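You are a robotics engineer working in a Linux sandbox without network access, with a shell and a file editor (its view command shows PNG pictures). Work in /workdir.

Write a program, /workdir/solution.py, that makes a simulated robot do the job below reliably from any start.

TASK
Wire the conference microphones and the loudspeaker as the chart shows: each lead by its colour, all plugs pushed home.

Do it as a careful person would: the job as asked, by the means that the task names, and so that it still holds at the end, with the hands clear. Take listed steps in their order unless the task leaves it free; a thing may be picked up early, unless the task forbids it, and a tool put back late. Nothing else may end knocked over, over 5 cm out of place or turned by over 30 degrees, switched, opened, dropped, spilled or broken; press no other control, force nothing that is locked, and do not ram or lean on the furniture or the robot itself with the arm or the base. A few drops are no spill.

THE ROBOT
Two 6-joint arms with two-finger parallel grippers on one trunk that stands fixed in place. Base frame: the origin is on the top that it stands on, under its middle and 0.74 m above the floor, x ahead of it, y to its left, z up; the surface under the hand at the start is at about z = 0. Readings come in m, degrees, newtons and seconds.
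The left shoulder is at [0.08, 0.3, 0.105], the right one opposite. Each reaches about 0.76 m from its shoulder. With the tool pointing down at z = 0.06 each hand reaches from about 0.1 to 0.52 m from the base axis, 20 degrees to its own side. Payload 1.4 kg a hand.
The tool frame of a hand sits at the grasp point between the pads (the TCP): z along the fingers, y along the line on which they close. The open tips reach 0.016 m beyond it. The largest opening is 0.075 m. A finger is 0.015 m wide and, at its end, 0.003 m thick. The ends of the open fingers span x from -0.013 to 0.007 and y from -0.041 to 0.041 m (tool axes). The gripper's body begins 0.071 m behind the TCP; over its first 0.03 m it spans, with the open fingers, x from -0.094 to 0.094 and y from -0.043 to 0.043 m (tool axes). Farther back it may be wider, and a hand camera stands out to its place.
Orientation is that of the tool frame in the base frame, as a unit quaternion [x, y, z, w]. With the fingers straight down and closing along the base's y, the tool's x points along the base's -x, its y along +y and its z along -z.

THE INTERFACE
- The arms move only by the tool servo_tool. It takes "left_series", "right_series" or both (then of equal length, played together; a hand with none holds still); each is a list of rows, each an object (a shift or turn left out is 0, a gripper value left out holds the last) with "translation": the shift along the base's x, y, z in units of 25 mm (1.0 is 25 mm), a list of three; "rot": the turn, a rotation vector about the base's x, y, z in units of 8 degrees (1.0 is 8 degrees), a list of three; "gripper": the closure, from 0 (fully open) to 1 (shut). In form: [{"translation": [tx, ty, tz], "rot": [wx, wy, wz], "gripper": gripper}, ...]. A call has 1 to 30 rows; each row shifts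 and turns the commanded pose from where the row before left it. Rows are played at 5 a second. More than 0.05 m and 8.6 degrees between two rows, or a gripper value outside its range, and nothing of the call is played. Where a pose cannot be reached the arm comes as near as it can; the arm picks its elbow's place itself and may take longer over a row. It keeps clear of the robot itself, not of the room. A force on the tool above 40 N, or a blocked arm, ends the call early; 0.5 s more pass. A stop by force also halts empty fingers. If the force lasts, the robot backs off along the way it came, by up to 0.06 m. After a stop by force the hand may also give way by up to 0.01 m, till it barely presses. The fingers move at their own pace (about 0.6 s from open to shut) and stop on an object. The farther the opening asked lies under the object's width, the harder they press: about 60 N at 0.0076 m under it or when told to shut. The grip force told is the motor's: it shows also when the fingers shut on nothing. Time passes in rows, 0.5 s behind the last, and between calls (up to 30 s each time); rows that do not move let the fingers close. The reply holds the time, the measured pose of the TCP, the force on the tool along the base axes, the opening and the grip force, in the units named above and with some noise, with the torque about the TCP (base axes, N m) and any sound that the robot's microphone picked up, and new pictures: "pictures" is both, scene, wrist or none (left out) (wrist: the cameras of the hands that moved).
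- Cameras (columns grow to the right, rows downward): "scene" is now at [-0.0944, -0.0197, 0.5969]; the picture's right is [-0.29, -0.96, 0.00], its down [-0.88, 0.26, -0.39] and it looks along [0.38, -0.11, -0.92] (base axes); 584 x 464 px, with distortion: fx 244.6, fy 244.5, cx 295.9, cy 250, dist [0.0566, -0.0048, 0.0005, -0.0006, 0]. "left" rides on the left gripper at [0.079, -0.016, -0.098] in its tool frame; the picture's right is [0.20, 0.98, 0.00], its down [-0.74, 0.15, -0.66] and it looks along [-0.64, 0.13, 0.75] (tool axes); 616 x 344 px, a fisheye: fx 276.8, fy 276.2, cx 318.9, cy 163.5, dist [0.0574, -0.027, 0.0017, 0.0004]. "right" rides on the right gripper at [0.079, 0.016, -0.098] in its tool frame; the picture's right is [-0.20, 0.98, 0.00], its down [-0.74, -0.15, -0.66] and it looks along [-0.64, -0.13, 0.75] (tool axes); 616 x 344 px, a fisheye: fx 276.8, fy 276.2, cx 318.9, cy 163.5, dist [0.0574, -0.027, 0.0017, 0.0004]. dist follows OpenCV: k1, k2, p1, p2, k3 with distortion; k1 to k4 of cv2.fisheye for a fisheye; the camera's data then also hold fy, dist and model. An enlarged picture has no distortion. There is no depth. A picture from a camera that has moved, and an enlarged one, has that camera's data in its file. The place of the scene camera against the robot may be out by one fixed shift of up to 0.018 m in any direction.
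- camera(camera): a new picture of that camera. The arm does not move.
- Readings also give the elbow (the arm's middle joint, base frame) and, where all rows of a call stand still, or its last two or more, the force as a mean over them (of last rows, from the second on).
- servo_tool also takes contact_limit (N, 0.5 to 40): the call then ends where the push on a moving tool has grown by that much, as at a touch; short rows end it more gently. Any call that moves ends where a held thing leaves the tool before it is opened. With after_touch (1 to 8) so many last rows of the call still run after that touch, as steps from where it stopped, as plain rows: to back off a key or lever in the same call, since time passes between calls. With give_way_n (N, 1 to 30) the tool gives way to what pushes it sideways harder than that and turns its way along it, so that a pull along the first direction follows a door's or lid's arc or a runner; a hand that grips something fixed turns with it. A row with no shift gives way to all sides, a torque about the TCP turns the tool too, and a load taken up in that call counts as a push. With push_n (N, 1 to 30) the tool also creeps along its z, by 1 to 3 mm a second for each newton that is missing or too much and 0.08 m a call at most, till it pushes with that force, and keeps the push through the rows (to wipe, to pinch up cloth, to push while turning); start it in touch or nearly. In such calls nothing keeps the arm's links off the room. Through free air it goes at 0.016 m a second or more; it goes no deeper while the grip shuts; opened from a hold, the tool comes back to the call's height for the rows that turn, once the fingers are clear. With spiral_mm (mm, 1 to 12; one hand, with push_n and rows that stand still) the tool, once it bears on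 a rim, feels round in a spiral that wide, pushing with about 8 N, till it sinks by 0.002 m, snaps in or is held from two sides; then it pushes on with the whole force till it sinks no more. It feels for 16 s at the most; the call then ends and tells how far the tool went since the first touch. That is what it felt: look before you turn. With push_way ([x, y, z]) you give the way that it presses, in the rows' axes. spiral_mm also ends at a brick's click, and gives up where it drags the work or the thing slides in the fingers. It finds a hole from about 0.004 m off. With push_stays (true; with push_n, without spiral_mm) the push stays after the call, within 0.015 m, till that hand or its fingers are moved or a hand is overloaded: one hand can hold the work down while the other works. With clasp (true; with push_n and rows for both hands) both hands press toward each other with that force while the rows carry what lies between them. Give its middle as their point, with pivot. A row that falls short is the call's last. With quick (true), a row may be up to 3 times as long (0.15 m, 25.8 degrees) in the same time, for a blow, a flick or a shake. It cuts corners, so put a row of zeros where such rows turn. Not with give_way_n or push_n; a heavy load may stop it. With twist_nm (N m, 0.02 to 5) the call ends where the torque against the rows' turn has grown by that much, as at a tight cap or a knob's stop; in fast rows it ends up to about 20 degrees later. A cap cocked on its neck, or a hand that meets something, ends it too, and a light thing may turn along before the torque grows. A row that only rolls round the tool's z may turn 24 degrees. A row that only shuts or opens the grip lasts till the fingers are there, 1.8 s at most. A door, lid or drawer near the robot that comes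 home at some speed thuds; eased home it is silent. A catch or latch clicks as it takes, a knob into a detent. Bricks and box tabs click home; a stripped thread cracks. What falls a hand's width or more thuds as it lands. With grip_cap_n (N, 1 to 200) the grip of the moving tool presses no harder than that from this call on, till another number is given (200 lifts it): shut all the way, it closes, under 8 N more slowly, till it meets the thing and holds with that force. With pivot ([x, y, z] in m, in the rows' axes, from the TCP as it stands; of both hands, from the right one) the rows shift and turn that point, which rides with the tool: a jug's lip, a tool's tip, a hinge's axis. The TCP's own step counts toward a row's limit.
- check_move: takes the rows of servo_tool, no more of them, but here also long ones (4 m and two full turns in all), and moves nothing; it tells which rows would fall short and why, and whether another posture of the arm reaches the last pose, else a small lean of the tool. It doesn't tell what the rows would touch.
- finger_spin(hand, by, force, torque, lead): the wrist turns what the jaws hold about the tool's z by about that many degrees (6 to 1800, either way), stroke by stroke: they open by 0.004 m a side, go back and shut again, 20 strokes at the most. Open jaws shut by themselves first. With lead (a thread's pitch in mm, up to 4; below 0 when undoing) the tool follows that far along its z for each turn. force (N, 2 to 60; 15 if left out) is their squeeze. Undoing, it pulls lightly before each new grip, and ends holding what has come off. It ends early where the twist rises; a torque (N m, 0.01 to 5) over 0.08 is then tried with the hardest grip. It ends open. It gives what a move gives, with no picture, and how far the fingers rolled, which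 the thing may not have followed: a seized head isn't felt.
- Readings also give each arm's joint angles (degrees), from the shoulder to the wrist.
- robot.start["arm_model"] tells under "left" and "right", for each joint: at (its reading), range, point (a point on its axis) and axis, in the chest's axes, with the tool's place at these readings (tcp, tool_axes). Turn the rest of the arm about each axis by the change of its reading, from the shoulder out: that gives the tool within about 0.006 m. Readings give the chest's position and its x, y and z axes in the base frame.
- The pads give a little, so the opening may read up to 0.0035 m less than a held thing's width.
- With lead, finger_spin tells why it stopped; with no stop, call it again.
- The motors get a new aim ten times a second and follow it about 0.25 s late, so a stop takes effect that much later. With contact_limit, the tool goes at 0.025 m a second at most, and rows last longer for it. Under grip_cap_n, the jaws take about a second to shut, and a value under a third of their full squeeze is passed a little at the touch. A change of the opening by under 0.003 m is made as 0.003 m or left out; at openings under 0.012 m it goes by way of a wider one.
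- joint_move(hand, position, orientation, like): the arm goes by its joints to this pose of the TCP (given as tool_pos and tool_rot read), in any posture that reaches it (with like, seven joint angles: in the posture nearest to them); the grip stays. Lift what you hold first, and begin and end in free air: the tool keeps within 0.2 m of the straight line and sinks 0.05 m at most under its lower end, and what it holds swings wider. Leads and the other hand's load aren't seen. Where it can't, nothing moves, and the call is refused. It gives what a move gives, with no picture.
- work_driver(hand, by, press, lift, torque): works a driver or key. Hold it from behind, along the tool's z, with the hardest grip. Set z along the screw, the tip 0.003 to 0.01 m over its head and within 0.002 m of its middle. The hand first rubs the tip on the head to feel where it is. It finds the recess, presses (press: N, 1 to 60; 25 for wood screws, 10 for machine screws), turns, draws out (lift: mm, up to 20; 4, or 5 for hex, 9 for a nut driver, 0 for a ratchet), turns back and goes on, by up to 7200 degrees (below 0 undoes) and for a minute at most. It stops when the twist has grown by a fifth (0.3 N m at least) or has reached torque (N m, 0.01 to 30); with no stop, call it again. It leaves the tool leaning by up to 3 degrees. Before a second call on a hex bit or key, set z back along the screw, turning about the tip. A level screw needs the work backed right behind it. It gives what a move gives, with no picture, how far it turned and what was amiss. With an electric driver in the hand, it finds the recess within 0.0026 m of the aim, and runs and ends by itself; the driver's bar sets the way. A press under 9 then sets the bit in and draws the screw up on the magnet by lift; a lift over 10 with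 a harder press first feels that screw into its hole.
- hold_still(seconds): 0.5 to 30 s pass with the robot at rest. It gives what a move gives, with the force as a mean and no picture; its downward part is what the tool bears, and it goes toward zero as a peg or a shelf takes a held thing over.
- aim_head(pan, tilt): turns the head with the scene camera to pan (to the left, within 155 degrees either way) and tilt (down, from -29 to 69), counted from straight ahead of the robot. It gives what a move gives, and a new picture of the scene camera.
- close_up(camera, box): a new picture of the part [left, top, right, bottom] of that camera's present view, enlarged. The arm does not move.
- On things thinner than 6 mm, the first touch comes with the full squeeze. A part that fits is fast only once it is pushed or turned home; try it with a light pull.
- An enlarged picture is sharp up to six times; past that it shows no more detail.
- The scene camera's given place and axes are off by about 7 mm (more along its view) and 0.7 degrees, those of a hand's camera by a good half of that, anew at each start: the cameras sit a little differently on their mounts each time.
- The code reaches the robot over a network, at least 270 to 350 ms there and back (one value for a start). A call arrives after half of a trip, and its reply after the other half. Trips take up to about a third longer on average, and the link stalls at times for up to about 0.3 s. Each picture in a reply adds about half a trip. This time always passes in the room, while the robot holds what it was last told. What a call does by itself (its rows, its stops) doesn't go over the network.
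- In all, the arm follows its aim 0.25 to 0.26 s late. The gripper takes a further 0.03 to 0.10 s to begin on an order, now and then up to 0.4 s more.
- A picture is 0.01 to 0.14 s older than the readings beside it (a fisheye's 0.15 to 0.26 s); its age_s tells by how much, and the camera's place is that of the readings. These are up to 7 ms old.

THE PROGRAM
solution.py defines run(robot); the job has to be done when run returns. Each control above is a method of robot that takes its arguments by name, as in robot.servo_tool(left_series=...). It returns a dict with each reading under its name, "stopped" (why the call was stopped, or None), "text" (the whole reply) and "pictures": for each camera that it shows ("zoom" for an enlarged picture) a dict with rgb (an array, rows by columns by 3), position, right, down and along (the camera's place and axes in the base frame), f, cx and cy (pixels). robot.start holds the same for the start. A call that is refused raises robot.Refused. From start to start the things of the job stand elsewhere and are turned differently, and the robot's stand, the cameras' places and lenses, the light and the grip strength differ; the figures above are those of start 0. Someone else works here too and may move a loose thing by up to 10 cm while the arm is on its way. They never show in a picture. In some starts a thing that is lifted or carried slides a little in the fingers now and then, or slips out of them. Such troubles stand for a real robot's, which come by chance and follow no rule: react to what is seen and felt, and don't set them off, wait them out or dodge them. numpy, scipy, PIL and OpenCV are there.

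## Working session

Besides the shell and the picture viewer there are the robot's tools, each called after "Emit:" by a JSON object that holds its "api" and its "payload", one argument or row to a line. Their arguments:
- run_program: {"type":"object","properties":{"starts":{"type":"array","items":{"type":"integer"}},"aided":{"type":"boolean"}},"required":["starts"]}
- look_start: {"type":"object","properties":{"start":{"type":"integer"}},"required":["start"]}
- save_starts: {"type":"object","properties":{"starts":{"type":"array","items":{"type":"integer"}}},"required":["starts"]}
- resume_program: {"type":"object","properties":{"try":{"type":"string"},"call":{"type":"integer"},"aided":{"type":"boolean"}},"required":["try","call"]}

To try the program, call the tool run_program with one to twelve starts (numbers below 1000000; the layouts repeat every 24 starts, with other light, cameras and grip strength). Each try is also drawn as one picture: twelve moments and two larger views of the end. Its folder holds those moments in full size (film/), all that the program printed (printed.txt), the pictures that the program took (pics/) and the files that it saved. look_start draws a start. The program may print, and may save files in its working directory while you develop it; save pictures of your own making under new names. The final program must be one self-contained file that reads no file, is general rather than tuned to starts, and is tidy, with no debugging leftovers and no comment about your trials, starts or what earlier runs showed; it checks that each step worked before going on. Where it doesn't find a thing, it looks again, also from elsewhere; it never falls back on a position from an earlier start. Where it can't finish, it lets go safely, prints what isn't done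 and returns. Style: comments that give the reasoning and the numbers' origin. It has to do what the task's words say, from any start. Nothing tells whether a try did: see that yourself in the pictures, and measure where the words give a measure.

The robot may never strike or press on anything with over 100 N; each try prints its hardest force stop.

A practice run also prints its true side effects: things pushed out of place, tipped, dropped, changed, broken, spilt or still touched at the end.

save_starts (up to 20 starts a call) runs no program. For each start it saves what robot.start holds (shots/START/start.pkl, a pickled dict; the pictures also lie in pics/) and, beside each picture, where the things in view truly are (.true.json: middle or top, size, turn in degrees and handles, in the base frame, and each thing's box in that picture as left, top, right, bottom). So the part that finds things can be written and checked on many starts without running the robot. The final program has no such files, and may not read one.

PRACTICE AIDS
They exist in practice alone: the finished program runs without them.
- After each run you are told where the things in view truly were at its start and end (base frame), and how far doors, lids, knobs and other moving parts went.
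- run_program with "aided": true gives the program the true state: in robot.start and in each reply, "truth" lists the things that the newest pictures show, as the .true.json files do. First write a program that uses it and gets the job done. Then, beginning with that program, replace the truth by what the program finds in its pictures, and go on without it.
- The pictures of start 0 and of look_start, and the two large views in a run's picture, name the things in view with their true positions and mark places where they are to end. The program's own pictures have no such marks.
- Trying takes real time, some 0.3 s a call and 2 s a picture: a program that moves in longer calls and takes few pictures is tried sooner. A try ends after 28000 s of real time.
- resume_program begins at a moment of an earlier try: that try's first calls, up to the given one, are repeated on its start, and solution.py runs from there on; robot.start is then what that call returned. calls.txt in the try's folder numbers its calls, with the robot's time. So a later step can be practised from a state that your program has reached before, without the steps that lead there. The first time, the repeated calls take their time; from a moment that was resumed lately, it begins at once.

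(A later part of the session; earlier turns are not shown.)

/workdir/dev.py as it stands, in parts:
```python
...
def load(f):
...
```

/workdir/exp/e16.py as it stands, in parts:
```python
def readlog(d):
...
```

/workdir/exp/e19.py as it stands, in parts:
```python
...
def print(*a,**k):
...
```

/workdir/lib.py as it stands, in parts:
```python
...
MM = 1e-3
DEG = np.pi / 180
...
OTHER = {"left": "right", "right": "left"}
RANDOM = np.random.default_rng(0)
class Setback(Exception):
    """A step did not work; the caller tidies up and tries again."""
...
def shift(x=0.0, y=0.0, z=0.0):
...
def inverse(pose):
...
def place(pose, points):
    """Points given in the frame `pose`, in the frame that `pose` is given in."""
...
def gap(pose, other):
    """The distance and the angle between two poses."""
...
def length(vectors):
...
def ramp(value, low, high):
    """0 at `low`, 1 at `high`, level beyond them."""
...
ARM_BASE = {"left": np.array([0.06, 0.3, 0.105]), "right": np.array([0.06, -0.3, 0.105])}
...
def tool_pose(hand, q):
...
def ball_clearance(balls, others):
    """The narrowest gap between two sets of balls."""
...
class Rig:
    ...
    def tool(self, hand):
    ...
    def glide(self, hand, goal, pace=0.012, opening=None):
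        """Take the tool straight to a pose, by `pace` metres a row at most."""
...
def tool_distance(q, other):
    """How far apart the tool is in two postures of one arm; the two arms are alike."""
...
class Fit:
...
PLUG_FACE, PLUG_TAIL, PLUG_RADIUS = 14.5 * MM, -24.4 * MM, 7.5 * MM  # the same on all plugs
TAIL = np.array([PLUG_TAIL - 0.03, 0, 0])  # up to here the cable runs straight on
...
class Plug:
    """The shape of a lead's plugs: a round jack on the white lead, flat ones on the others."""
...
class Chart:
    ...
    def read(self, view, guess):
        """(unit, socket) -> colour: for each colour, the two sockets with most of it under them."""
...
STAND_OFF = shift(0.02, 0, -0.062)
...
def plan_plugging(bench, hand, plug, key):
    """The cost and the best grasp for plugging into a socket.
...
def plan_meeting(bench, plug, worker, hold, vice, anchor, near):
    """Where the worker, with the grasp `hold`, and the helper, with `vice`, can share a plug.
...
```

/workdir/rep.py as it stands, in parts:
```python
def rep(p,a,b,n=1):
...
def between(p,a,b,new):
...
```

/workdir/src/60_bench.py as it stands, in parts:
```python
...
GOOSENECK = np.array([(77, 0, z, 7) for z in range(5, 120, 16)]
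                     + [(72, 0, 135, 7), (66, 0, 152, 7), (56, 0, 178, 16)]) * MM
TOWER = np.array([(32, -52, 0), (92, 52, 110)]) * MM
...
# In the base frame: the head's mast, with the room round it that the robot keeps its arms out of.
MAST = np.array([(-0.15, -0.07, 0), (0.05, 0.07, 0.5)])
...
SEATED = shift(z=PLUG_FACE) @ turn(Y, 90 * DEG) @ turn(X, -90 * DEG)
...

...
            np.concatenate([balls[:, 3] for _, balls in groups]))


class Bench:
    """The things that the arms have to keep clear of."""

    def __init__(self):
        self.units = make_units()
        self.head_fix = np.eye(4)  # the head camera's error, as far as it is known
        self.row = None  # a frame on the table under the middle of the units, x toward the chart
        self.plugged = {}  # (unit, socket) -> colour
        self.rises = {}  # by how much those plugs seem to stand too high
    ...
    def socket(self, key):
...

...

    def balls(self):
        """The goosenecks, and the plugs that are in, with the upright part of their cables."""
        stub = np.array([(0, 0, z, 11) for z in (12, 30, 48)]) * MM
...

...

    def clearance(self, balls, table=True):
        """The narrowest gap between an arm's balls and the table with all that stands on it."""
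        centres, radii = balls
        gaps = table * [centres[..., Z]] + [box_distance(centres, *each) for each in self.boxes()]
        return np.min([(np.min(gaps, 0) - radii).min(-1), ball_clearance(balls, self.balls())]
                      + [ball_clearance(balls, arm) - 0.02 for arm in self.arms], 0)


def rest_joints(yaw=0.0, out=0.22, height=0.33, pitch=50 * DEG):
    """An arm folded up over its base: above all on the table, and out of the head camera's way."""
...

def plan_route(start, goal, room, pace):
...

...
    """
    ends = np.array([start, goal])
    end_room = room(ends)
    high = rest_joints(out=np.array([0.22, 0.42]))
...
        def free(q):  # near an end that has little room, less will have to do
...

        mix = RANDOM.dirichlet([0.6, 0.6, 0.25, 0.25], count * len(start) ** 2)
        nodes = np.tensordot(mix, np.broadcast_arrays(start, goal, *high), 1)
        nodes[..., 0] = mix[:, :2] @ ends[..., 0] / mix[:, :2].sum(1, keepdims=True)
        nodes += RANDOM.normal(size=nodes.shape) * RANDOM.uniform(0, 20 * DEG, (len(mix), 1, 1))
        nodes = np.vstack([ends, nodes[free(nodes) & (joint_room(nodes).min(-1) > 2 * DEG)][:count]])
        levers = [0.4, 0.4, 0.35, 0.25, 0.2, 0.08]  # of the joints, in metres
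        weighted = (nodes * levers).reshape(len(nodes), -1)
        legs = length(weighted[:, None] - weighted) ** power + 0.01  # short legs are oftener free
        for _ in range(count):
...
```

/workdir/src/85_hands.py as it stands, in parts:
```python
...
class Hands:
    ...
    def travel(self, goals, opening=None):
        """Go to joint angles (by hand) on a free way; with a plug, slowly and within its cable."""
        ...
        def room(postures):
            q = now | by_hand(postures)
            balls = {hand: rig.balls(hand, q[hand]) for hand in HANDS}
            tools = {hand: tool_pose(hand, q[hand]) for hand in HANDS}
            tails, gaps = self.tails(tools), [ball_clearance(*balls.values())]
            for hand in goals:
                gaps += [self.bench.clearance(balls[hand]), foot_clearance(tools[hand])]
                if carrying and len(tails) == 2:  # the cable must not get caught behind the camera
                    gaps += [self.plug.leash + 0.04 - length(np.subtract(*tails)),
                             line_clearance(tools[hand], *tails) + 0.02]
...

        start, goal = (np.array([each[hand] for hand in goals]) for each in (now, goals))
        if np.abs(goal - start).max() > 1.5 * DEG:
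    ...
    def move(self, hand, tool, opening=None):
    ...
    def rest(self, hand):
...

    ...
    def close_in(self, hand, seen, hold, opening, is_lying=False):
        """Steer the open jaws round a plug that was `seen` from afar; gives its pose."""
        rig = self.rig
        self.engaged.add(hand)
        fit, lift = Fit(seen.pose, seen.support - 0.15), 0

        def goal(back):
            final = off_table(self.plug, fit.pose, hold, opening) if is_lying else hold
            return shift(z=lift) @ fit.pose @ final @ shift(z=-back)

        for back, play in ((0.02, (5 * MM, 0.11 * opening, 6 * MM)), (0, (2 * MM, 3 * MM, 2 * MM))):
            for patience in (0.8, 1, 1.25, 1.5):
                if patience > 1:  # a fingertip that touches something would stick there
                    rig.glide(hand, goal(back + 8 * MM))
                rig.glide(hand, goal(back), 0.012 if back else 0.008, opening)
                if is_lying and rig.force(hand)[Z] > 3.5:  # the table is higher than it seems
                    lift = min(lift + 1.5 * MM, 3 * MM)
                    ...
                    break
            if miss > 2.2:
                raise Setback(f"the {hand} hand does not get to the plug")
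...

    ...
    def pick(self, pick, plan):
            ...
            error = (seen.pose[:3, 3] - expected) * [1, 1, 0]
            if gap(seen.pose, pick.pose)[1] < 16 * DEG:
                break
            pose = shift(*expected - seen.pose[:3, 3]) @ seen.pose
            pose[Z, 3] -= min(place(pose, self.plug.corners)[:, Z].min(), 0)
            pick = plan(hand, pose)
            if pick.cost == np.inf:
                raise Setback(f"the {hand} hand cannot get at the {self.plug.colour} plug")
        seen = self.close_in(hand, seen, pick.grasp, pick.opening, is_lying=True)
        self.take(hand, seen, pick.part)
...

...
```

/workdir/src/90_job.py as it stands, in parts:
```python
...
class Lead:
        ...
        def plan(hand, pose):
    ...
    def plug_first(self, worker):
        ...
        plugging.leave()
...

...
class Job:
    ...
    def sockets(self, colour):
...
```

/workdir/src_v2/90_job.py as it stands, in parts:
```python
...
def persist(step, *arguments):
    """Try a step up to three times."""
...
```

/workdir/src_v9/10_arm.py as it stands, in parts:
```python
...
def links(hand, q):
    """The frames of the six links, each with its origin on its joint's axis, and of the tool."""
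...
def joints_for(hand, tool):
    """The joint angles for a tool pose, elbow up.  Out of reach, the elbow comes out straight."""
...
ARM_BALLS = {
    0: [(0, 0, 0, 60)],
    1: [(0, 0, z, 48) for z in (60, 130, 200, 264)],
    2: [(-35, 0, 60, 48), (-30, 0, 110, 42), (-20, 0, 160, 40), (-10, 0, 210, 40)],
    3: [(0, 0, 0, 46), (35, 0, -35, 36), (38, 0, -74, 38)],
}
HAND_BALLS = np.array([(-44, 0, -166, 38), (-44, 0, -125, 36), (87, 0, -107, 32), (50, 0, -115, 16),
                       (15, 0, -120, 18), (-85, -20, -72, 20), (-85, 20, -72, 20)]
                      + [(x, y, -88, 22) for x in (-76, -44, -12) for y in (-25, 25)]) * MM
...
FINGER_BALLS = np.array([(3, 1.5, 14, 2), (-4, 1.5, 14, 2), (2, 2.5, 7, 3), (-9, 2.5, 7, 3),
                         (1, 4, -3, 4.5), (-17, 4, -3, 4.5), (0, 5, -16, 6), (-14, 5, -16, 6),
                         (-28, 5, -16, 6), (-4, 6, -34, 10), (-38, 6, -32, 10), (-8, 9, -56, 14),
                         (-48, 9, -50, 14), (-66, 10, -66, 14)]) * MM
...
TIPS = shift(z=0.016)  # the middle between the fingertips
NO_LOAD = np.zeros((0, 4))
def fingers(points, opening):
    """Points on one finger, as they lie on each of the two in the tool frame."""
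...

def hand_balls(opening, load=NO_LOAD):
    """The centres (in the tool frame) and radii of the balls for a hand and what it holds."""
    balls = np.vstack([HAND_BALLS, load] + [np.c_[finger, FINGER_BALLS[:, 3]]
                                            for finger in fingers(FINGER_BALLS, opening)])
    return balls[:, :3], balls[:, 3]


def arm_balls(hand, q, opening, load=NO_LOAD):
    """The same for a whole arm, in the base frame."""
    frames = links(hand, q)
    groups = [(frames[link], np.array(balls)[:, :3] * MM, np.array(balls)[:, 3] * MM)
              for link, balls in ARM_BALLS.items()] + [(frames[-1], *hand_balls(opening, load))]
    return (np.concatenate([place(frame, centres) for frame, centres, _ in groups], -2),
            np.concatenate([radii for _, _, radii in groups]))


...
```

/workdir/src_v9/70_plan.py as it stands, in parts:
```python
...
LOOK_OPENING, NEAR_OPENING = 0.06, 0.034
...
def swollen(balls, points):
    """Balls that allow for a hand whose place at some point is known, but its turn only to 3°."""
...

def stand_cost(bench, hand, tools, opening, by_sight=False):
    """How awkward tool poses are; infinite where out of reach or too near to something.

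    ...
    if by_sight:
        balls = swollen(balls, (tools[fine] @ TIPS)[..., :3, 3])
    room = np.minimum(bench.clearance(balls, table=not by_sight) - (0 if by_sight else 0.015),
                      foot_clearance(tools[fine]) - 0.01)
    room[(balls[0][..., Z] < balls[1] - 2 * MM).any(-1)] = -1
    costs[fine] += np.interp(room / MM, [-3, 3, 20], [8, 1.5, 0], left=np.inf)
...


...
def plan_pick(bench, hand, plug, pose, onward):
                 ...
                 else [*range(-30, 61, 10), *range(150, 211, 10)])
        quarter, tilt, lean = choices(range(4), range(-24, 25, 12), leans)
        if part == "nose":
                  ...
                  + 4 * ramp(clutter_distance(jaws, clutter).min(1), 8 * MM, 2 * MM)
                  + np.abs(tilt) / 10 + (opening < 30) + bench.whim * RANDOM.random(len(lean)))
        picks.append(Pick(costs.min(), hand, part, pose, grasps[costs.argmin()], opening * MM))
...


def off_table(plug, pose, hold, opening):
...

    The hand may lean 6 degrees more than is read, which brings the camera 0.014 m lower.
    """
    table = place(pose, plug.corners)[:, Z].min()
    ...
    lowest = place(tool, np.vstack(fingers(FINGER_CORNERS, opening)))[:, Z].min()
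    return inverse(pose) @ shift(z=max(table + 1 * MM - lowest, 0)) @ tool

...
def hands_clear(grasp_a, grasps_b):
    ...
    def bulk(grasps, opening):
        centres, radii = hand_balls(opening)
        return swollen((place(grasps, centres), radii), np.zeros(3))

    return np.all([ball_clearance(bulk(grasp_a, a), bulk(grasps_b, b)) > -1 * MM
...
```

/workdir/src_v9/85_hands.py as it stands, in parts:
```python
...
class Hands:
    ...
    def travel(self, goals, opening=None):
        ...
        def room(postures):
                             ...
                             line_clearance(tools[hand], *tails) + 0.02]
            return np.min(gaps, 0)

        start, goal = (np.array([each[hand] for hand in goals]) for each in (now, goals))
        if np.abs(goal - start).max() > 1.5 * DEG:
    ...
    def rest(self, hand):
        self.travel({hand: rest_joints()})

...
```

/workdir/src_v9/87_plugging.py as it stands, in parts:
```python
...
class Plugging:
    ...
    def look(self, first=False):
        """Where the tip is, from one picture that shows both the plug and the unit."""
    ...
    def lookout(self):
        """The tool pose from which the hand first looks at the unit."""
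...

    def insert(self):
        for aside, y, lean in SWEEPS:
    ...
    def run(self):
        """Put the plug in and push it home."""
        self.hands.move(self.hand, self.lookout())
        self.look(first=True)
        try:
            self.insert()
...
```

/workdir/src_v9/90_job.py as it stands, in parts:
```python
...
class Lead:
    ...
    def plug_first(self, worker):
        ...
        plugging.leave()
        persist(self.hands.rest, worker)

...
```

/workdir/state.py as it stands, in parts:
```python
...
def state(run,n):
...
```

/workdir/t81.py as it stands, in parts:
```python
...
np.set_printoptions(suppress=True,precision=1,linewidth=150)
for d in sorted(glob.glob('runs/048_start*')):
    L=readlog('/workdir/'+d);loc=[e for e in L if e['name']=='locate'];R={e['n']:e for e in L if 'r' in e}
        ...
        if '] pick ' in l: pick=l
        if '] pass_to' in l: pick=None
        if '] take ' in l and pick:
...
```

```bash
cd /workdir; diff -rq src src_v9; cat > p.py <<'E'
from rep import *
# wide berth
rep('src/60_bench.py','''# In the base frame: the head's mast''','''# Balls that the arms keep out of where they can.  A wrist may be 0.03 m from where it is read, and a
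# cable between two plugs that are in loops up to some 0.12 m over their sockets.
BERTHS = {"microphone": np.array([(56, 0, 178, 50)]) * MM,
          "tower": np.array([(62, -25, 85, 75), (62, 25, 85, 75)]) * MM,
          "loop": np.array([(-10, 0, 95, 70)]) * MM}
# In the base frame: the head's mast''')
between('src/60_bench.py','''    def balls(self):''','''    def clearance(''','''    def microphones(self):
        return [unit.pose for unit in self.units.values() if "OUT" in unit.sockets]

    def balls(self):
        """The goosenecks, and the plugs that are in, with the upright part of their cables."""
        stub = np.array([(0, 0, z, 11) for z in (12, 30, 48)]) * MM
        return gather([(pose, GOOSENECK) for pose in self.microphones()]
                      + [(self.socket(key), stub) for key in self.plugged])

    def berth(self, balls):
        """How far an arm's balls keep from the BERTHS."""
        ends = Counter(self.plugged.values())
        groups = [(self.socket(key), BERTHS["loop"])
                  for key, colour in self.plugged.items() if ends[colour] == 2]
        groups += [(pose, BERTHS["microphone"]) for pose in self.microphones()]
        groups += [(self.units["SPEAKER"].pose, BERTHS["tower"])]
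        return ball_clearance(balls, gather(groups))

''')
rep('src/60_bench.py','''class Bench:''','''def gather(groups):
    """The centres and radii of some groups of balls, each given with its frame."""
    return (np.concatenate([place(pose, balls[:, :3]) for pose, balls in groups], -2),
            np.concatenate([balls[:, 3] for _, balls in groups]))


class Bench:''')
between('src/60_bench.py','''def plan_route(''','''        mix = RANDOM''','''def plan_route(start, goal, room, pace):
    """A path for some arms along which their `room` stays ample.

    For joint angles, that gives the metres to spare from what must not be touched, and from the
    BERTHS.  The path is the shortest through some random postures between the two ends and raised
    arms; a leg is only checked once a shortest way would use it.
    """
    ends = np.array([start, goal])
    end_room = room(ends)
    high = rest_joints(out=np.array([0.22, 0.42]))
    for wanted, count, power in (((0.03, 0.01), 120, 1), ((0.02, 0), 250, 1.4),
                                 ((0.02, -0.03), 200, 1.4), ((0.008, -1), 400, 2)):
        def free(q):  # near an end that has little room, less will have to do
            away = tool_distance(q[:, None], ends).mean(-1, keepdims=True)
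            return (room(q) > np.minimum((end_room - 4 * MM + 0.1 * away).min(1), wanted)).all(1)

''')
rep('src/85_hands.py','''            return np.min(gaps, 0)

        start, goal''','''            berths = [self.bench.berth(balls[hand]) for hand in goals]
            return np.column_stack([np.min(gaps, 0), np.min(berths, 0)])

        start, goal''')
rep('src/85_hands.py','''        self.travel({hand: rest_joints()})''','''        persist(self.travel, {hand: rest_joints()})''')
rep('src/90_job.py','''        persist(self.hands.rest, worker)''','''        self.hands.rest(worker)''')
E
python p.py; cat dev.py | head -30; cat t69.py | head -30; cat build.sh
```

```text
import json,numpy as np,cv2,glob
def load(f):
    f=f[:-4] if f.endswith('.png') else f
    p=json.load(open(f+'.json'));p={k:(np.array(v) if isinstance(v,list) else v) for k,v in p.items()}
    p['rgb']=cv2.imread(f+'.png')[:,:,::-1].copy();return p
def proj(p,P):
    d=np.asarray(P)-p['position'];z=d@p['along']
    return np.stack([p['cx']+p['f']*(d@p['right'])/z,p['cy']+p['f']*(d@p['down'])/z],-1)
def rect(p,x0,x1,y0,y1,z,res):
    X,Y=np.meshgrid(np.arange(x1,x0,-res),np.arange(y1,y0,-res),indexing='ij')
    uv=proj(p,np.stack([X,Y,0*X+z],-1)).astype(np.float32)
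    return cv2.remap(p['rgb'],uv[...,0],uv[...,1],cv2.INTER_CUBIC)
def save(f,im): cv2.imwrite(f,im[:,:,::-1] if im.ndim==3 else im)
def last(k=1): return sorted(glob.glob('/workdir/runs/*'))[-k]
def plot(series,w=420,h=260,title='',dots=False):
    """series: list of (x,y)"""
    im=np.full((h,w,3),255,np.uint8);X=np.concatenate([np.ravel(s[0]) for s in series]);Y=np.concatenate([np.ravel(s[1]) for s in series])
    x0,x1,y0,y1=X.min(),X.max()+1e-9,Y.min(),Y.max()+1e-9
    C=[(200,0,0),(0,0,220),(0,150,0),(200,130,0),(150,0,150),(0,150,150)]
    for k,(x,y) in enumerate(series):
        P=np.stack([40+(np.array(x)-x0)/(x1-x0)*(w-50),h-20-(np.array(y)-y0)/(y1-y0)*(h-35)],1).astype(np.int32)
        if not dots: cv2.polylines(im,[P],False,C[k%6],1,cv2.LINE_AA)
        for p in P: cv2.circle(im,tuple(map(int,p)),1,C[k%6],-1)
    for t,p in ((f'{y1:.3g}',(0,20)),(f'{y0:.3g}',(0,h-20)),(f'{x0:.3g}',(35,h-5)),(f'{x1:.3g}',(w-45,h-5)),(title,(w//2-30,12))): cv2.putText(im,t,p,0,.4,(0,0,0))
    return im
import pickle,os
def readlog(d):
    out=[]
    with open(d+'/log.pkl','rb') as f:
        while True:
# outcomes of lay-outs in the drag's frame
import sys,re
from state import *
np.set_printoptions(precision=0,suppress=True)
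OUT=[]
for d in sorted(sum((glob.glob(f'/workdir/runs/{r}_start*') for r in sys.argv[1:]),[])):
    run=os.path.basename(d);N=[(int(l[1:l.index(']')]),l[l.index(']')+2:]) for l in open(d+'/notes.txt') if l[0]=='['];L=readlog(d);w=None
    for n,t in N:
        if t.startswith('CONNECT'): col=t.split()[1];n0=n
        if t.startswith('lay_out'): w=t.split()[1]
        if t.startswith('SETBACK'): w=None
        if t.startswith('loose [') and w:
            f=[e for e in L if e['name']=='follow' and e['n']<=n and e['hand']==w][-1]
            T=tool_pose(w,f['q1']);S=tool_pose(w,f['q0']);v=(S-T)[:2,3];yaw=np.arctan2(v[1],v[0])
            F=shift(*T[:2,3],PLUG_RADIUS)@turn(Z,yaw)@shift(x=.29);P=loose(run,n);Q=inverse(F)@P;side=np.sign(ARM_BASE[OTHER[w]][Y])
            rel=inverse(F)@T
            OUT.append(dict(run=run,n=n,n0=n0,col=col,w=w,F=F,P=P,x=Q[0,3]*1e3,y=side*Q[1,3]*1e3,h=side*heading(Q)/DEG,dip=-np.arcsin(Q[2,0])/DEG,yaw=yaw/DEG,roll=f['q1'][5]/DEG,fing=rel[:3,2]*[1,side,1]))
            w=None
pickle.dump(OUT,open('v/layouts.pkl','wb'))
im=np.full((700,1300,3),255,np.uint8);C=dict(red=(0,0,255),blue=(255,0,0),yellow=(0,170,200),white=(0,0,0))
for o in OUT:
    if abs(o['dip'])>30: continue
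    k=0 if o['w']=='right' else 1 if o['yaw']>-115 else 2
    p=np.array([215+k*430+o['y']*2.,250-o['x']*2.5]);q=p+18*np.array([np.sin(o['h']*DEG),-np.cos(o['h']*DEG)])
    cv2.circle(im,tuple(p.astype(int)),2,C[o['col']],-1);cv2.line(im,tuple(p.astype(int)),tuple(q.astype(int)),C[o['col']],1,cv2.LINE_AA)
for k in range(3):
    for v in range(-100,101,50): cv2.line(im,(215+k*430+v*2,0),(215+k*430+v*2,700),(220,220,220) if v else (150,150,150))
for v in range(-150,101,50): cv2.line(im,(0,int(250-v*2.5)),(1300,int(250-v*2.5)),(220,220,220) if v else (150,150,150))
cv2.imwrite('v/a.png',im);print(len(OUT))
D=np.array([(b['x']-a['x'],b['y']-a['y'],b['h']-a['h']) for a,b in zip(OUT,OUT[1:]) if a['run']==b['run'] and a['n0']==b['n0'] and max(abs(a['dip']),abs(b['dip']))<30])
#!/bin/bash
# ./build.sh            -> final solution.py
# ./build.sh a.py b.py  -> solution.py with the dev layers appended
cd /workdir
python3 - "$@" <<'P'
import sys,glob
lib='\n\n\n'.join(open(f).read().strip('\n') for f in sorted(glob.glob('src/*.py')))+'\n'
open('lib.py','w').write(lib)
s=lib+''.join('\n\n'+open(f).read() for f in sys.argv[1:])
compile(s,'solution.py','exec')
open('solution.py','w').write(s)
P
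```

```bash
cd /workdir; cat > p.py <<'E'
from rep import *
rep('src/10_arm.py','''def arm_balls(hand, q, opening, load=NO_LOAD):
    """The same for a whole arm, in the base frame."""
    frames = links(hand, q)
    groups = [(frames[link], np.array(balls)[:, :3] * MM, np.array(balls)[:, 3] * MM)
              for link, balls in ARM_BALLS.items()] + [(frames[-1], *hand_balls(opening, load))]
    return (np.concatenate([place(frame, centres) for frame, centres, _ in groups], -2),
            np.concatenate([radii for _, _, radii in groups]))
''','''def gather(groups):
    """The centres and the radii of some groups of balls, each given with its frame."""
    return (np.concatenate([place(frame, balls[:, :3]) for frame, balls in groups], -2),
            np.concatenate([balls[:, 3] for _, balls in groups]))


def arm_balls(hand, q, opening, load=NO_LOAD):
    frames = links(hand, q)
    return gather([(frames[link], np.array(balls) * MM) for link, balls in ARM_BALLS.items()]
                  + [(frames[-1], hand_balls(opening, load))])
''')
between('src/10_arm.py','def hand_balls(','def gather(','''def hand_balls(opening, load=NO_LOAD):
    """The balls for a hand and what it holds, in the tool frame."""
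    return np.vstack([HAND_BALLS, load] + [np.c_[finger, FINGER_BALLS[:, 3]]
                                           for finger in fingers(FINGER_BALLS, opening)])


''')
between('src/60_bench.py','def gather(','class Bench','')
rep('src/70_plan.py','''        centres, radii = hand_balls(opening)
        return swollen((place(grasps, centres), radii), np.zeros(3))
''','''        return swollen(gather([(grasps, hand_balls(opening))]), np.zeros(3))
''')
rep('src/70_plan.py','''def stand_cost(''','''def berth_cost(bench, hand, tools):
    return 3 * ramp(bench.berth(arm_balls(hand, joints_for(hand, tools), NEAR_OPENING)), 0, -0.04)


def stand_cost(''')
rep('src/70_plan.py','''        balls = swollen(balls, (tools[fine] @ TIPS)[..., :3, 3])
''','''        balls = swollen(balls, (tools[fine] @ TIPS)[..., :3, 3])
    else:
        costs[fine] += berth_cost(bench, hand, tools[fine])
''')
rep('src/70_plan.py','range(-24, 25, 12), leans','range(-18, 19, 6), leans')
rep('src/70_plan.py','''                  + np.abs(tilt) / 10 + (opening < 30) + bench.whim * RANDOM.random(len(lean)))''',
'''                  + 2 * berth_cost(bench, hand, shift(z=0.03) @ pose @ grasps)
                  + (tilt / 11) ** 2 + (opening < 30) + bench.whim * RANDOM.random(len(lean)))''')
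rep('src/70_plan.py','''    The hand may lean 6 degrees more than is read, which brings the camera 0.014 m lower.
''','''    The hand may lean 6 degrees more than is read, which brings the camera 0.014 m lower.  Raised
    by more than 2.5 mm, the fingertips would shut above a nose's middle.
''')
rep('src/70_plan.py','shift(z=max(table + 1 * MM - lowest, 0))','shift(z=np.clip(table + 1 * MM - lowest, 0, 2.5 * MM))')
rep('src/85_hands.py','''            if gap(seen.pose, pick.pose)[1] < 16 * DEG:
                break
            pose = shift(*expected - seen.pose[:3, 3]) @ seen.pose
            pose[Z, 3] -= min(place(pose, self.plug.corners)[:, Z].min(), 0)
            pick = plan(hand, pose)
            if pick.cost == np.inf:
                raise Setback(f"the {hand} hand cannot get at the {self.plug.colour} plug")
''','''            angle = gap(seen.pose, pick.pose)[1]
            if angle < 16 * DEG:
                break
            pose = shift(*expected - seen.pose[:3, 3]) @ seen.pose
            pose[Z, 3] -= min(place(pose, self.plug.corners)[:, Z].min(), 0)
            other = plan(hand, pose)
            if other.cost < np.inf:
                pick = other
            elif angle < 26 * DEG:  # the arm's own error is up to 8 degrees of that
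                break
            else:
                raise Setback(f"the {hand} hand cannot get at the {self.plug.colour} plug")
''')
rep('src/87_plugging.py','''        self.hands.move(self.hand, self.lookout())
        self.look(first=True)
''','''        self.hands.move(self.hand, self.lookout())
        persist(self.look, True, recover=self.rise)
''')
rep('src/87_plugging.py','''    def insert(self):''','''    def rise(self):
        """Seen at a flat angle, a unit's top mirrors the chart."""
        self.rig.glide(self.hand, shift(z=0.015) @ self.rig.tool(self.hand))

    def insert(self):''')
E
python p.py; ./build.sh; grep -n 'hand_balls' *.py exp/*.py | grep -v '^lib\|^solution' | head; cat > t83.py <<'E'
# stats of close_in at the last stage for lying body picks
from state import *
np.set_printoptions(suppress=True,precision=1,linewidth=150)
for d in sorted(glob.glob('runs/048_start*')):
    L=readlog('/workdir/'+d);loc=[e for e in L if e['name']=='locate'];R={e['n']:e for e in L if 'r' in e}
    lines=open(d+'/notes.txt').read().split('\n');pick=None
    for l in lines:
        if '] pick ' in l: pick=l
        if '] pass_to' in l: pick=None
        if pick and ('] take ' in l or 'RETRY' in l):
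            n=int(l[1:l.index(']')]);n0=int(pick[1:pick.index(']')])
            if 'nose' not in pick or 'RETRY' in l: print(d[-3:],n0,n-n0,' '.join(pick.split()[2:8]),'|',l[l.index(']')+2:][:50])
            pick=None
E
python t83.py | awk '$3>13 || /RETRY/'
```

```text
p.py:6:              for link, balls in ARM_BALLS.items()] + [(frames[-1], *hand_balls(opening, load))]
p.py:18:                  + [(frames[-1], hand_balls(opening, load))])
p.py:20:between('src/10_arm.py','def hand_balls(','def gather(','''def hand_balls(opening, load=NO_LOAD):
p.py:28:rep('src/70_plan.py','''        centres, radii = hand_balls(opening)
p.py:30:''','''        return swollen(gather([(grasps, hand_balls(opening))]), np.zeros(3))
480 295 9 right nose cost 0.0 lean -150 | RETRY stopped in row 2 (right hand): the held thin
480 315 16 right nose cost 0.3 lean -150 | RETRY the right hand does not get to the plug @ cl
480 453 9 left nose cost 5.9 lean -162 | RETRY the left hand shut on 0.0 mm, not on a plug'
480 614 2 left nose cost 4.3 lean -32 | RETRY the left hand cannot get at the yellow plug 
486 425 2 left nose cost 16.6 lean -144 | RETRY the left hand cannot get at the blue plug @ 
486 444 2 left nose cost 18.0 lean -138 | RETRY the left hand cannot get at the blue plug @ 
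486 479 2 left nose cost 20.5 lean -144 | RETRY the left hand cannot get at the blue plug @ 
486 612 24 left nose cost 17.4 lean -138 | RETRY the left hand does not get to the plug @ clo
490 353 15 left body cost 5.4 lean 20 | take left body 13.6 [-4.3 -0.9 14.5] lean 20
500 80 15 right nose cost 4.6 lean -162 | RETRY the right hand shut on 0.0 mm, not on a plug
500 106 7 right nose cost 5.0 lean -162 | RETRY the right hand shut on 0.0 mm, not on a plug
500 138 14 left body cost 8.9 lean 20 | take left body 14.1 [-2.5  2.2 13.2] lean 40
500 324 23 right nose cost 3.6 lean -162 | RETRY the right hand shut on 0.0 mm, not on a plug
502 531 2 left nose cost 10.7 lean -132 | RETRY the left hand cannot get at the yellow plug 
502 545 2 left nose cost 9.2 lean -132 | RETRY the left hand cannot get at the yellow plug 
502 565 13 right body cost 10.6 lean 180 | RETRY the plug has moved away from the right hand 
502 588 16 right body cost 11.6 lean -170 | RETRY the right hand does not get to the plug @ cl
502 614 12 right body cost 10.0 lean -170 | RETRY the plug has moved away from the right hand 
502 644 16 right body cost 14.2 lean -160 | RETRY the right hand does not get to the plug @ cl
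502 708 16 right body cost 14.5 lean 160 | RETRY the right hand does not get to the plug @ cl
503 39 17 left body cost 13.8 lean -10 | take left body 16.2 [-3.1 -3.  14.7] lean -10
503 249 16 right nose cost 4.8 lean -162 | RETRY the right hand does not get to the plug @ cl
503 276 11 right nose cost 3.1 lean -156 | RETRY the right hand shut on 0.0 mm, not on a plug
503 298 12 right nose cost 3.1 lean -144 | RETRY the right hand shut on 0.0 mm, not on a plug
503 322 12 right nose cost 4.5 lean -162 | RETRY the right hand does not get to the plug @ cl
503 344 16 right nose cost 7.1 lean -150 | RETRY the right hand shut on 0.0 mm, not on a plug
503 372 11 right nose cost 3.1 lean -156 | RETRY the right hand shut on 0.0 mm, not on a plug
503 453 3 right nose cost 1.6 lean -150 | RETRY the right hand cannot get at the blue plug @
503 475 2 right nose cost 2.7 lean -162 | RETRY the right hand cannot get at the blue plug @
503 506 2 right nose cost 2.4 lean -162 | RETRY the right hand cannot get at the blue plug @
```

```bash
cd /workdir; cat > p.py <<'E'
from rep import *
rep('src/85_hands.py','''        fit, lift = Fit(seen.pose, seen.support - 0.15), 0
''','''        fit, lift = Fit(seen.pose, seen.support - 0.15), 0
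        # A lying plug dodges when a finger rests on its cable.  Any grip on its body will do then.
        limit = 4 if is_lying and (hold @ TIPS)[X, 3] < PLUG_FACE else 2.2
''')
rep('src/85_hands.py','if miss > 2.2:','if miss > limit:')
E
python p.py; ./build.sh; cat > t84.py <<'E'
# replan the recorded long moves
from state import *
import time,sys
np.set_printoptions(suppress=True,precision=0,linewidth=150)
tot=[]
for s in sys.argv[1:]:
    run='048_start'+s;LL=readlog('/workdir/runs/'+run)
    for f in LL:
        if f['name']!='follow' or len(f['path'])<10 or f['n']<170 or f['n']>620: continue
        b,rig,L=state(run,f['n']-1);hand=f['hand']
        path=np.vstack([f['q0'],f['path']]);B=b.berth(rig.balls(hand,path))
        if B.min()>0.0 : tot.append(0);continue
        rig.reading=dict(rig.reading);T=tool_pose(hand,f['q0']);rig.reading[hand+'_tool_pos']=T[:3,3];rig.reading[hand+'_tool_rot']=Rotation.from_matrix(T[:3,:3]).as_quat()
        h=Hands(rig,b);out={};rig.follow=lambda p,o=None:out.update(p)
        t=time.time()
        try: h.travel({hand:f['path'][-1]})
        except Setback as e: print(s,f['n'],e);continue
        p=np.vstack([f['q0'],out[hand]]);N=b.berth(rig.balls(hand,p));tot.append(1)
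        print(s,f['n'],hand[0],'ends',B[[0,-1]]*1e3,'old min %.0f rows %d hard %.0f| new %.0f rows %d hard %.0f t %.1f'%(B.min()*1e3,len(path),b.clearance(rig.balls(hand,path)).min()*1e3,N.min()*1e3,len(p),b.clearance(rig.balls(hand,p)).min()*1e3,time.time()-t))
print(len(tot),sum(tot))
E
(python t84.py 486 490 > o1.txt &  python t84.py 500 > o2.txt; wait); cat o1.txt o2.txt
```

```text
486 176 l ends [211.  19.] old min -11 rows 16 hard 37| new 14 rows 18 hard 37 t 0.4
486 187 l ends [ 14. -21.] old min -25 rows 15 hard 13| new -21 rows 15 hard 15 t 0.1
486 200 l ends [-23. 207.] old min -54 rows 21 hard 38| new -23 rows 25 hard 45 t 0.8
486 218 l ends [105. -39.] old min -39 rows 15 hard 45| new -39 rows 9 hard 45 t 0.0
486 239 r ends [-39.  -1.] old min -39 rows 11 hard -6| new -39 rows 5 hard -6 t 0.0
486 256 l ends [-14. 196.] old min -14 rows 13 hard 45| new -14 rows 13 hard 45 t 0.0
486 274 r ends [-12.  46.] old min -12 rows 11 hard -5| new -12 rows 5 hard -5 t 0.0
486 296 r ends [160. -21.] old min -21 rows 15 hard 45| new -21 rows 15 hard 45 t 0.0
486 330 r ends [-19. 159.] old min -60 rows 20 hard 31| new -19 rows 31 hard 45 t 1.4
486 359 r ends [ 39. -45.] old min -45 rows 13 hard 45| new -45 rows 13 hard 45 t 0.0
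486 374 l ends [-6. 19.] old min -6 rows 11 hard -28| new -6 rows 5 hard -25 t 0.0
486 377 r ends [-48.  24.] old min -48 rows 12 hard 45| new -48 rows 12 hard 45 t 0.0
486 408 l ends [-31.  43.] old min -31 rows 11 hard -28| new -31 rows 5 hard -28 t 0.0
486 426 l ends [160. -60.] old min -60 rows 20 hard 21| new -60 rows 20 hard 21 t 0.6
486 429 l ends [-57. 158.] old min -57 rows 22 hard 17| new -57 rows 23 hard 17 t 0.7
486 445 l ends [158. -70.] old min -70 rows 24 hard 15| new -70 rows 20 hard 15 t 0.8
486 448 l ends [-68. 158.] old min -68 rows 20 hard 16| new -68 rows 22 hard 16 t 0.4
486 480 l ends [157. -56.] old min -60 rows 22 hard 19| new -56 rows 27 hard 19 t 3.7
486 483 l ends [-57. 158.] old min -58 rows 24 hard 17| new -57 rows 25 hard 17 t 0.6
486 503 l ends [157. -68.] old min -68 rows 17 hard 20| new -68 rows 17 hard 20 t 0.0
486 514 l ends [-65. -35.] old min -65 rows 15 hard 17| new -65 rows 15 hard 17 t 0.0
486 527 l ends [-20. 157.] old min -53 rows 18 hard 45| new -21 rows 20 hard 45 t 0.2
486 532 r ends [-21. -27.] old min -28 rows 35 hard 37| new -27 rows 26 hard 45 t 0.0
486 534 r ends [-29. 164.] old min -29 rows 30 hard 39| new -29 rows 15 hard 38 t 0.2
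486 537 r ends [165.  70.] old min -6 rows 39 hard 39| new 14 rows 20 hard 39 t 0.1
486 549 l ends [ 35. -48.] old min -48 rows 13 hard 45| new -48 rows 7 hard 45 t 0.0
486 564 r ends [-3. 57.] old min -3 rows 11 hard -1| new -3 rows 5 hard -1 t 0.0
486 581 l ends [-33. 144.] old min -37 rows 17 hard 29| new -33 rows 17 hard 29 t 0.1
486 595 r ends [-11.  54.] old min -11 rows 11 hard -2| new -11 rows 5 hard -2 t 0.0
486 613 l ends [163. -74.] old min -74 rows 21 hard 2| new -74 rows 20 hard 2 t 0.5
490 175 r ends [-27. 176.] old min -41 rows 19 hard 38| new -27 rows 21 hard 45 t 0.4
490 208 l ends [-46. -16.] old min -46 rows 11 hard -19| new -46 rows 5 hard -19 t 0.0
490 223 r ends [-19. 136.] old min -19 rows 13 hard 28| new -19 rows 13 hard 28 t 0.0
490 257 l ends [200.  28.] old min -15 rows 16 hard 30| new 12 rows 19 hard 30 t 0.2
490 266 l ends [ 22. -36.] old min -36 rows 15 hard 18| new -36 rows 15 hard 18 t 0.0
490 281 l ends [-23. 200.] old min -54 rows 18 hard 44| new -23 rows 23 hard 45 t 1.1
490 285 r ends [35.  3.] old min -10 rows 35 hard 45| new 2 rows 26 hard 45 t 0.0
490 286 r ends [  2. 187.] old min -4 rows 28 hard 37| new 2 rows 15 hard 37 t 0.1
490 299 l ends [106. -16.] old min -16 rows 14 hard 45| new -16 rows 8 hard 44 t 0.0
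490 312 r ends [-35.  -1.] old min -35 rows 11 hard -12| new -35 rows 5 hard -12 t 0.0
490 315 l ends [-12. -46.] old min -46 rows 23 hard 33| new -46 rows 23 hard 38 t 0.4
490 327 l ends [-16. 191.] old min -38 rows 25 hard 34| new -16 rows 30 hard 29 t 1.0
490 345 r ends [-9. 44.] old min -9 rows 11 hard -11| new -9 rows 5 hard -11 t 0.0
490 371 r ends [168. -35.] old min -36 rows 17 hard 45| new -35 rows 18 hard 45 t 0.1
490 382 r ends [-31.  -8.] old min -36 rows 11 hard 32| new -32 rows 11 hard 42 t 0.1
490 396 r ends [-11. 164.] old min -44 rows 21 hard 31| new -11 rows 28 hard 44 t 0.5
490 398 l ends [54. 32.] old min -15 rows 11 hard 19| new 11 rows 13 hard 19 t 0.5
490 400 l ends [33. -3.] old min -17 rows 33 hard 45| new -4 rows 25 hard 45 t 0.0
490 401 l ends [ -5. 195.] old min -8 rows 27 hard 38| new -5 rows 14 hard 38 t 0.1
490 431 l ends [-6. 21.] old min -6 rows 11 hard -28| new -6 rows 5 hard -26 t 0.0
490 463 l ends [-31.  43.] old min -31 rows 11 hard -28| new -31 rows 5 hard -28 t 0.0
106 51
500 172 r ends [-10.   8.] old min -10 rows 24 hard 24| new -10 rows 14 hard 23 t 0.6
500 186 r ends [-17.  79.] old min -17 rows 34 hard 17| new -17 rows 30 hard 17 t 2.7
500 205 r ends [80. 96.] old min -4 rows 22 hard 30| new 13 rows 24 hard 42 t 0.4
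500 221 l ends [158.  -2.] old min -24 rows 58 hard 10| new -2 rows 26 hard 32 t 2.9
500 234 l ends [-17.  41.] old min -17 rows 11 hard -4| new -17 rows 5 hard -4 t 0.0
500 247 r ends [34. 76.] old min -9 rows 12 hard 25| new 15 rows 13 hard 45 t 0.3
500 263 l ends [-13.  41.] old min -13 rows 11 hard -6| new -13 rows 5 hard -6 t 0.0
500 283 r ends [73.  7.] old min -23 rows 15 hard 30| new 7 rows 18 hard 34 t 0.2
500 300 r ends [  4. -58.] old min -58 rows 11 hard 42| new -58 rows 12 hard 42 t 0.2
500 315 r ends [-60.  76.] old min -60 rows 20 hard 26| new -61 rows 23 hard 28 t 0.6
500 325 r ends [78. -0.] old min -5 rows 19 hard 32| new -0 rows 22 hard 32 t 0.7
500 350 r ends [-8. 76.] old min -21 rows 19 hard 38| new -8 rows 24 hard 45 t 0.6
500 359 r ends [76. 32.] old min -18 rows 24 hard 39| new 13 rows 24 hard 39 t 0.6
500 368 r ends [ 50. -13.] old min -52 rows 38 hard 35| new -13 rows 14 hard 14 t 0.1
500 383 l ends [-48.  -3.] old min -48 rows 11 hard -6| new -48 rows 5 hard -6 t 0.0
500 400 r ends [ 6. 75.] old min -3 rows 14 hard 45| new 6 rows 14 hard 45 t 0.2
500 418 l ends [-11.  41.] old min -11 rows 11 hard -9| new -11 rows 5 hard -9 t 0.0
500 435 l ends [73. 15.] old min -9 rows 18 hard 45| new 13 rows 13 hard 45 t 0.1
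500 436 r ends [ 74. -36.] old min -36 rows 15 hard 33| new -36 rows 17 hard 33 t 0.3
500 445 r ends [-36. -67.] old min -67 rows 12 hard 24| new -67 rows 12 hard 24 t 0.0
500 463 r ends [-61.  75.] old min -61 rows 26 hard 21| new -61 rows 28 hard 20 t 0.8
500 483 r ends [ 67. -16.] old min -16 rows 21 hard 38| new -16 rows 10 hard 38 t 0.0
500 498 l ends [-44. -10.] old min -45 rows 11 hard -12| new -44 rows 5 hard -12 t 0.0
500 501 r ends [-16. -65.] old min -69 rows 27 hard 31| new -66 rows 27 hard 31 t 0.2
500 514 r ends [-70.  75.] old min -74 rows 35 hard 23| new -70 rows 31 hard 24 t 1.7
500 515 l ends [-27.  86.] old min -29 rows 22 hard 37| new -29 rows 22 hard 37 t 0.0
500 553 r ends [ 74. -46.] old min -46 rows 20 hard 31| new -46 rows 21 hard 33 t 0.4
500 572 r ends [-39.  76.] old min -54 rows 20 hard 21| new -39 rows 24 hard 21 t 0.5
500 575 r ends [ 75. -57.] old min -57 rows 22 hard 31| new -57 rows 21 hard 32 t 0.9
500 599 r ends [-33.  74.] old min -33 rows 14 hard 40| new -33 rows 14 hard 34 t 0.1
500 609 r ends [75. 71.] old min -38 rows 24 hard 32| new 33 rows 25 hard 37 t 0.5
75 31
```

```bash
cd /workdir; sed -n 80,140p exp/dbg.py; cat > t85.py <<'E'
# anchored meetings, by berth weight
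from state import *
import time,sys
np.set_printoptions(suppress=True,precision=0,linewidth=150)
bc=lib.berth_cost
for s in sys.argv[1:]:
    run='048_start'+s;d='/workdir/runs/'+run
    for f in sorted(glob.glob(d+'/ck*.pkl'),key=lambda f:int(f.split('ck')[-1][:-4])):
        st=pickle.load(open(f,'rb'));n=int(f.split('ck')[-1][:-4])
        if len(st['hands']['held'])!=2: continue
        b,rig,L=state(run,n);plug=Plug(st['plug']);H=st['hands']['held'];b.whim=0
        helper=max(H,key=lambda h:length(H[h][:3,3]));w=OTHER[helper]
        keys=sorted((k for k,c in st['job']['wiring'].items() if c==plug.colour),key=lambda k:length(b.socket(k)[:3,3]-ARM_BASE[helper]))
        b.plugged=dict(b.plugged);b.plugged[keys[0]]=plug.colour;anchor=place(b.socket(keys[0])@SEATED,TAIL)
        hold=plan_plugging(b,w,plug,keys[1])[1];o=[]
        for k in (0,1/3,1):
            lib.berth_cost=lambda *a:k*bc(*a)
            m=plan_meeting(b,plug,w,hold,inverse(H[helper]),anchor,None)
            if m.cost==np.inf: o.append('inf');continue
            be=[min(b.berth(arm_balls(h,joints_for(h,m.pose@g@S),.034)) for S in (np.eye(4),STAND_OFF)) for h,g in m.grasps.items()]
            o.append('%.1f %s %s st %.0f'%(m.cost,m.pose[:3,3]*1e3,np.array(be)*1e3,1e3*length(place(m.pose,TAIL)-anchor)))
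        print(s,n,plug.colour[0],' | '.join(o))
E
(python t85.py 486 490 481 489 > o1.txt &  python t85.py 500 502 503 > o2.txt; wait); cat o1.txt o2.txt
```

```text
def _t(s,hand,pose,part):
    h0=inverse(s.rig.tool(hand))@pose
    try: _take(s,hand,pose,part)
    finally: note('take',hand,part,'%.1f'%(s.rig.opening(hand)*1e3),h0[:3,3]*1e3,'lean %.0f'%(np.arctan2(h0[2,0],-h0[0,0])/DEG))
Hands.take=_t
_las=Plugging.look
def _l(s,*a,**k):
    r=_las(s,*a,**k)
    P=inverse(s.unit.pose)@s.rig.tool(s.hand)@s.hands.held[s.hand]
    note('   tip',r,'axis',P[:2,0]/DEG,'yaw %.1f'%(np.arctan2(P[1,1],P[0,1])/DEG));return r
Plugging.look=_l
_ih=Plugging.is_home
def _ihh(s):
    r=_ih(s);note('HOME' if r else 'NOT HOME',s.key,'t=%.0f'%s.rig.reading['t']);return r
Plugging.is_home=_ihh
wrapm(Plugging,'run')
_press=Rig.press
def _p(s,hand,point,force,like):
    _press(s,hand,point,force,like);note('   press %.0f'%force,s.reading.get(hand+'_force'),'z %.1f'%(s.tool(hand)[2,3]*1e3))
Rig.press=_p
_connect=Lead.connect
LIMIT=[1e9]
class Enough(Exception): pass
_li=Lead.__init__
def _lii(s,job,colour):
    JOB[:]=[job];checkpoint(job);note('CONNECT',colour,'t=%.0f'%job.rig.reading['t'])
    if job.rig.reading['t']>LIMIT[0]: raise Enough()
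    _li(s,job,colour)
Lead.__init__=_lii
def _cn(s):
    try: _connect(s)
    except Setback as e:
        note('SETBACK',str(e)[:110]);shot(s,s.front,'setback');raise
Lead.connect=_cn
_ffe=Lead.fetch_far_end
def _ff(s,w):
    try: _ffe(s,w)
    except Setback as e:
        note('SETBACK far',str(e)[:110]);shot(s,s.front,'setback');raise
Lead.fetch_far_end=_ff
def shot(job,p,name,r=.3):
    v=job.lookout.view(p+[0,0,.05],r);cv2.imwrite('%s_%03d.jpg'%(name,len(LOG)),v.rgb[:,:,::-1].astype(np.uint8))
_lp=Lookout.loose_plugs
def _lpp(s,*a,**k):
    r=_lp(s,*a,**k);note('loose',*[eul(p) for p in r]);return r
Lookout.loose_plugs=_lpp
_rv=Lookout.review
def _rvv(s,unit):
    P=unit.pose.copy();n=set(s.bench.plugged);_rv(s,unit);d,a=gap(P,unit.pose)
    if d==0 or d>.006 or a>3*DEG or n!=set(s.bench.plugged): note('REVIEW',unit.name,'%.0f mm %.0f deg'%(d*1e3,a/DEG),n-set(s.bench.plugged))
Lookout.review=_rvv
_work=Job.work
def _wk(s):
    try: _work(s)
    except Enough: pass
    finally:
        note('END',len(s.bench.plugged),'t=%.0f'%s.rig.reading['t']);shot(s,s.bench.row[:3,3],'end',.36)
Job.work=_wk
JOB=[]
_rs=Lead.reseat
def _rss(s,key):
486 107 r 1.3 [277.   1. 117.] [22. 62.] st 130 | 1.2 [280.   6. 119.] [ 8. 54.] st 131 | 1.2 [280.  -2. 121.] [11. 78.] st 129
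486 218 b 1.3 [273. -68. 116.] [-26.  28.] st 131 | 1.6 [269. -68. 119.] [ 1. 36.] st 134 | 1.6 [271. -54. 120.] [ 1. 40.] st 133
486 359 w 1.6 [308. 152. 116.] [34. 49.] st 135 | 2.1 [313. 158. 102.] [28. 53.] st 136 | 2.3 [276. 114. 118.] [35. 56.] st 142
486 549 y 1.2 [ 311. -199.  112.] [-43.  52.] st 127 | 2.5 [ 315. -204.  114.] [-52.  54.] st 124 | 3.5 [ 225. -125.  135.] [ 2. 44.] st 200
490 91 b 0.7 [ 376. -105.  127.] [95.  0.] st 143 | 1.1 [276. -34. 121.] [55. 24.] st 130 | 1.1 [287. -47. 121.] [25. 32.] st 131
490 195 r 1.2 [281.  41. 122.] [-32.  58.] st 131 | 1.5 [263.  46. 119.] [-1. 64.] st 144 | 1.6 [274.  37. 123.] [ 2. 53.] st 133
490 299 y 0.4 [ 361. -223.  115.] [-41.  53.] st 134 | 0.6 [ 334. -187.  107.] [ 1. 38.] st 132 | 0.7 [ 328. -186.  113.] [ 7. 40.] st 136
490 416 w 1.8 [317. 213. 114.] [24. 54.] st 140 | 1.6 [311. 185. 121.] [19. 38.] st 139 | 2.7 [267. 146. 112.] [51. 59.] st 156
481 82 r 1.2 [300.   5. 121.] [11. 35.] st 130 | 1.2 [306.  18. 120.] [15. 32.] st 131 | 1.2 [302.   5. 121.] [ 9. 39.] st 128
481 197 b 1.3 [283. -69. 120.] [-25.  39.] st 130 | 1.5 [274. -73. 120.] [ 1. 43.] st 135 | 1.6 [274. -70. 122.] [ 2. 43.] st 136
481 309 w 1.2 [323. 159. 119.] [32. 52.] st 129 | 1.4 [328. 183. 114.] [34. 70.] st 137 | 2.2 [279. 125. 118.] [51. 66.] st 139
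481 476 y 0.5 [ 350. -252.  119.] [-40.  33.] st 128 | 0.7 [ 336. -225.  118.] [-5. 21.] st 128 | 0.8 [ 335. -219.  122.] [-1. 18.] st 127
489 86 r 1.2 [268.   6. 119.] [41. 52.] st 128 | 1.2 [263.  -4. 120.] [32. 64.] st 130 | 1.2 [284.  24. 120.] [20. 51.] st 130
489 202 b 1.1 [266. -69. 118.] [-43.  48.] st 130 | 1.6 [238. -65. 120.] [-5. 58.] st 152 | 1.6 [243. -72. 118.] [ 1. 58.] st 147
489 305 w 2.2 [284. 117. 118.] [36. 52.] st 129 | 2.4 [276. 124. 109.] [43. 64.] st 135 | 2.1 [304. 134. 103.] [29. 49.] st 134
489 417 y 0.4 [ 354. -259.  121.] [-45.  36.] st 127 | 1.6 [ 345. -248.  120.] [-30.  31.] st 128 | 2.2 [ 287. -152.  120.] [ 1. 15.] st 134
500 221 y 1.5 [174. -31. 125.] [34. 35.] st 144 | 1.5 [171. -32. 122.] [39. 35.] st 143 | 1.7 [157. -49. 143.] [32. 27.] st 139
500 368 b 1.4 [176.  16. 121.] [-37.  15.] st 129 | 2.1 [171.   6. 141.] [-1. 10.] st 132 | 2.2 [175.  -1. 150.] [3. 5.] st 129
500 483 r 2.6 [266.  92. 117.] [-50.   1.] st 144 | 3.7 [220.  85. 123.] [-17.  26.] st 190 | 3.6 [212.  78. 127.] [ 2. 28.] st 199
500 622 w 3.2 [399. 232. 121.] [-41.  24.] st 194 | 3.4 [404. 255. 117.] [-16.  37.] st 199 | 3.9 [393. 223. 133.] [ 3. 25.] st 200
502 120 r 1.2 [284. -44. 120.] [34. 37.] st 128 | 1.2 [286. -33. 122.] [45. 23.] st 130 | 1.3 [311. -15. 119.] [ 2. 23.] st 129
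502 247 b 1.2 [282. -86. 120.] [-30.  37.] st 131 | 1.6 [266. -99. 120.] [ 1. 51.] st 142 | 1.5 [ 277. -103.  120.] [ 2. 42.] st 130
502 356 w 4.4 [347. 252. 126.] [10. 51.] st 196 | 4.2 [389. 247. 119.] [ 3. 10.] st 170 | 4.5 [337. 248. 120.] [ 8. 62.] st 199
502 475 y 0.6 [ 324. -225.  119.] [-22.   2.] st 130 | 0.6 [ 322. -193.  117.] [6. 3.] st 133 | 0.5 [ 322. -201.  119.] [5. 3.] st 132
503 122 y 2.2 [170. -18. 125.] [ 6. 60.] st 133 | 2.0 [151. -20. 132.] [-2. 42.] st 126 | 2.2 [176. -22. 121.] [ 6. 40.] st 122
503 673 b 1.9 [177.  33. 120.] [-25.  28.] st 131 | 2.5 [166.  18. 137.] [-14.  20.] st 129 | 2.6 [165.  10. 155.] [ 1. 17.] st 131
503 804 r 2.7 [280. 104. 120.] [-42.   5.] st 130 | 3.7 [209.  86. 120.] [-16.  19.] st 192 | 4.1 [200.  79. 131.] [ 0. 27.] st 203
```

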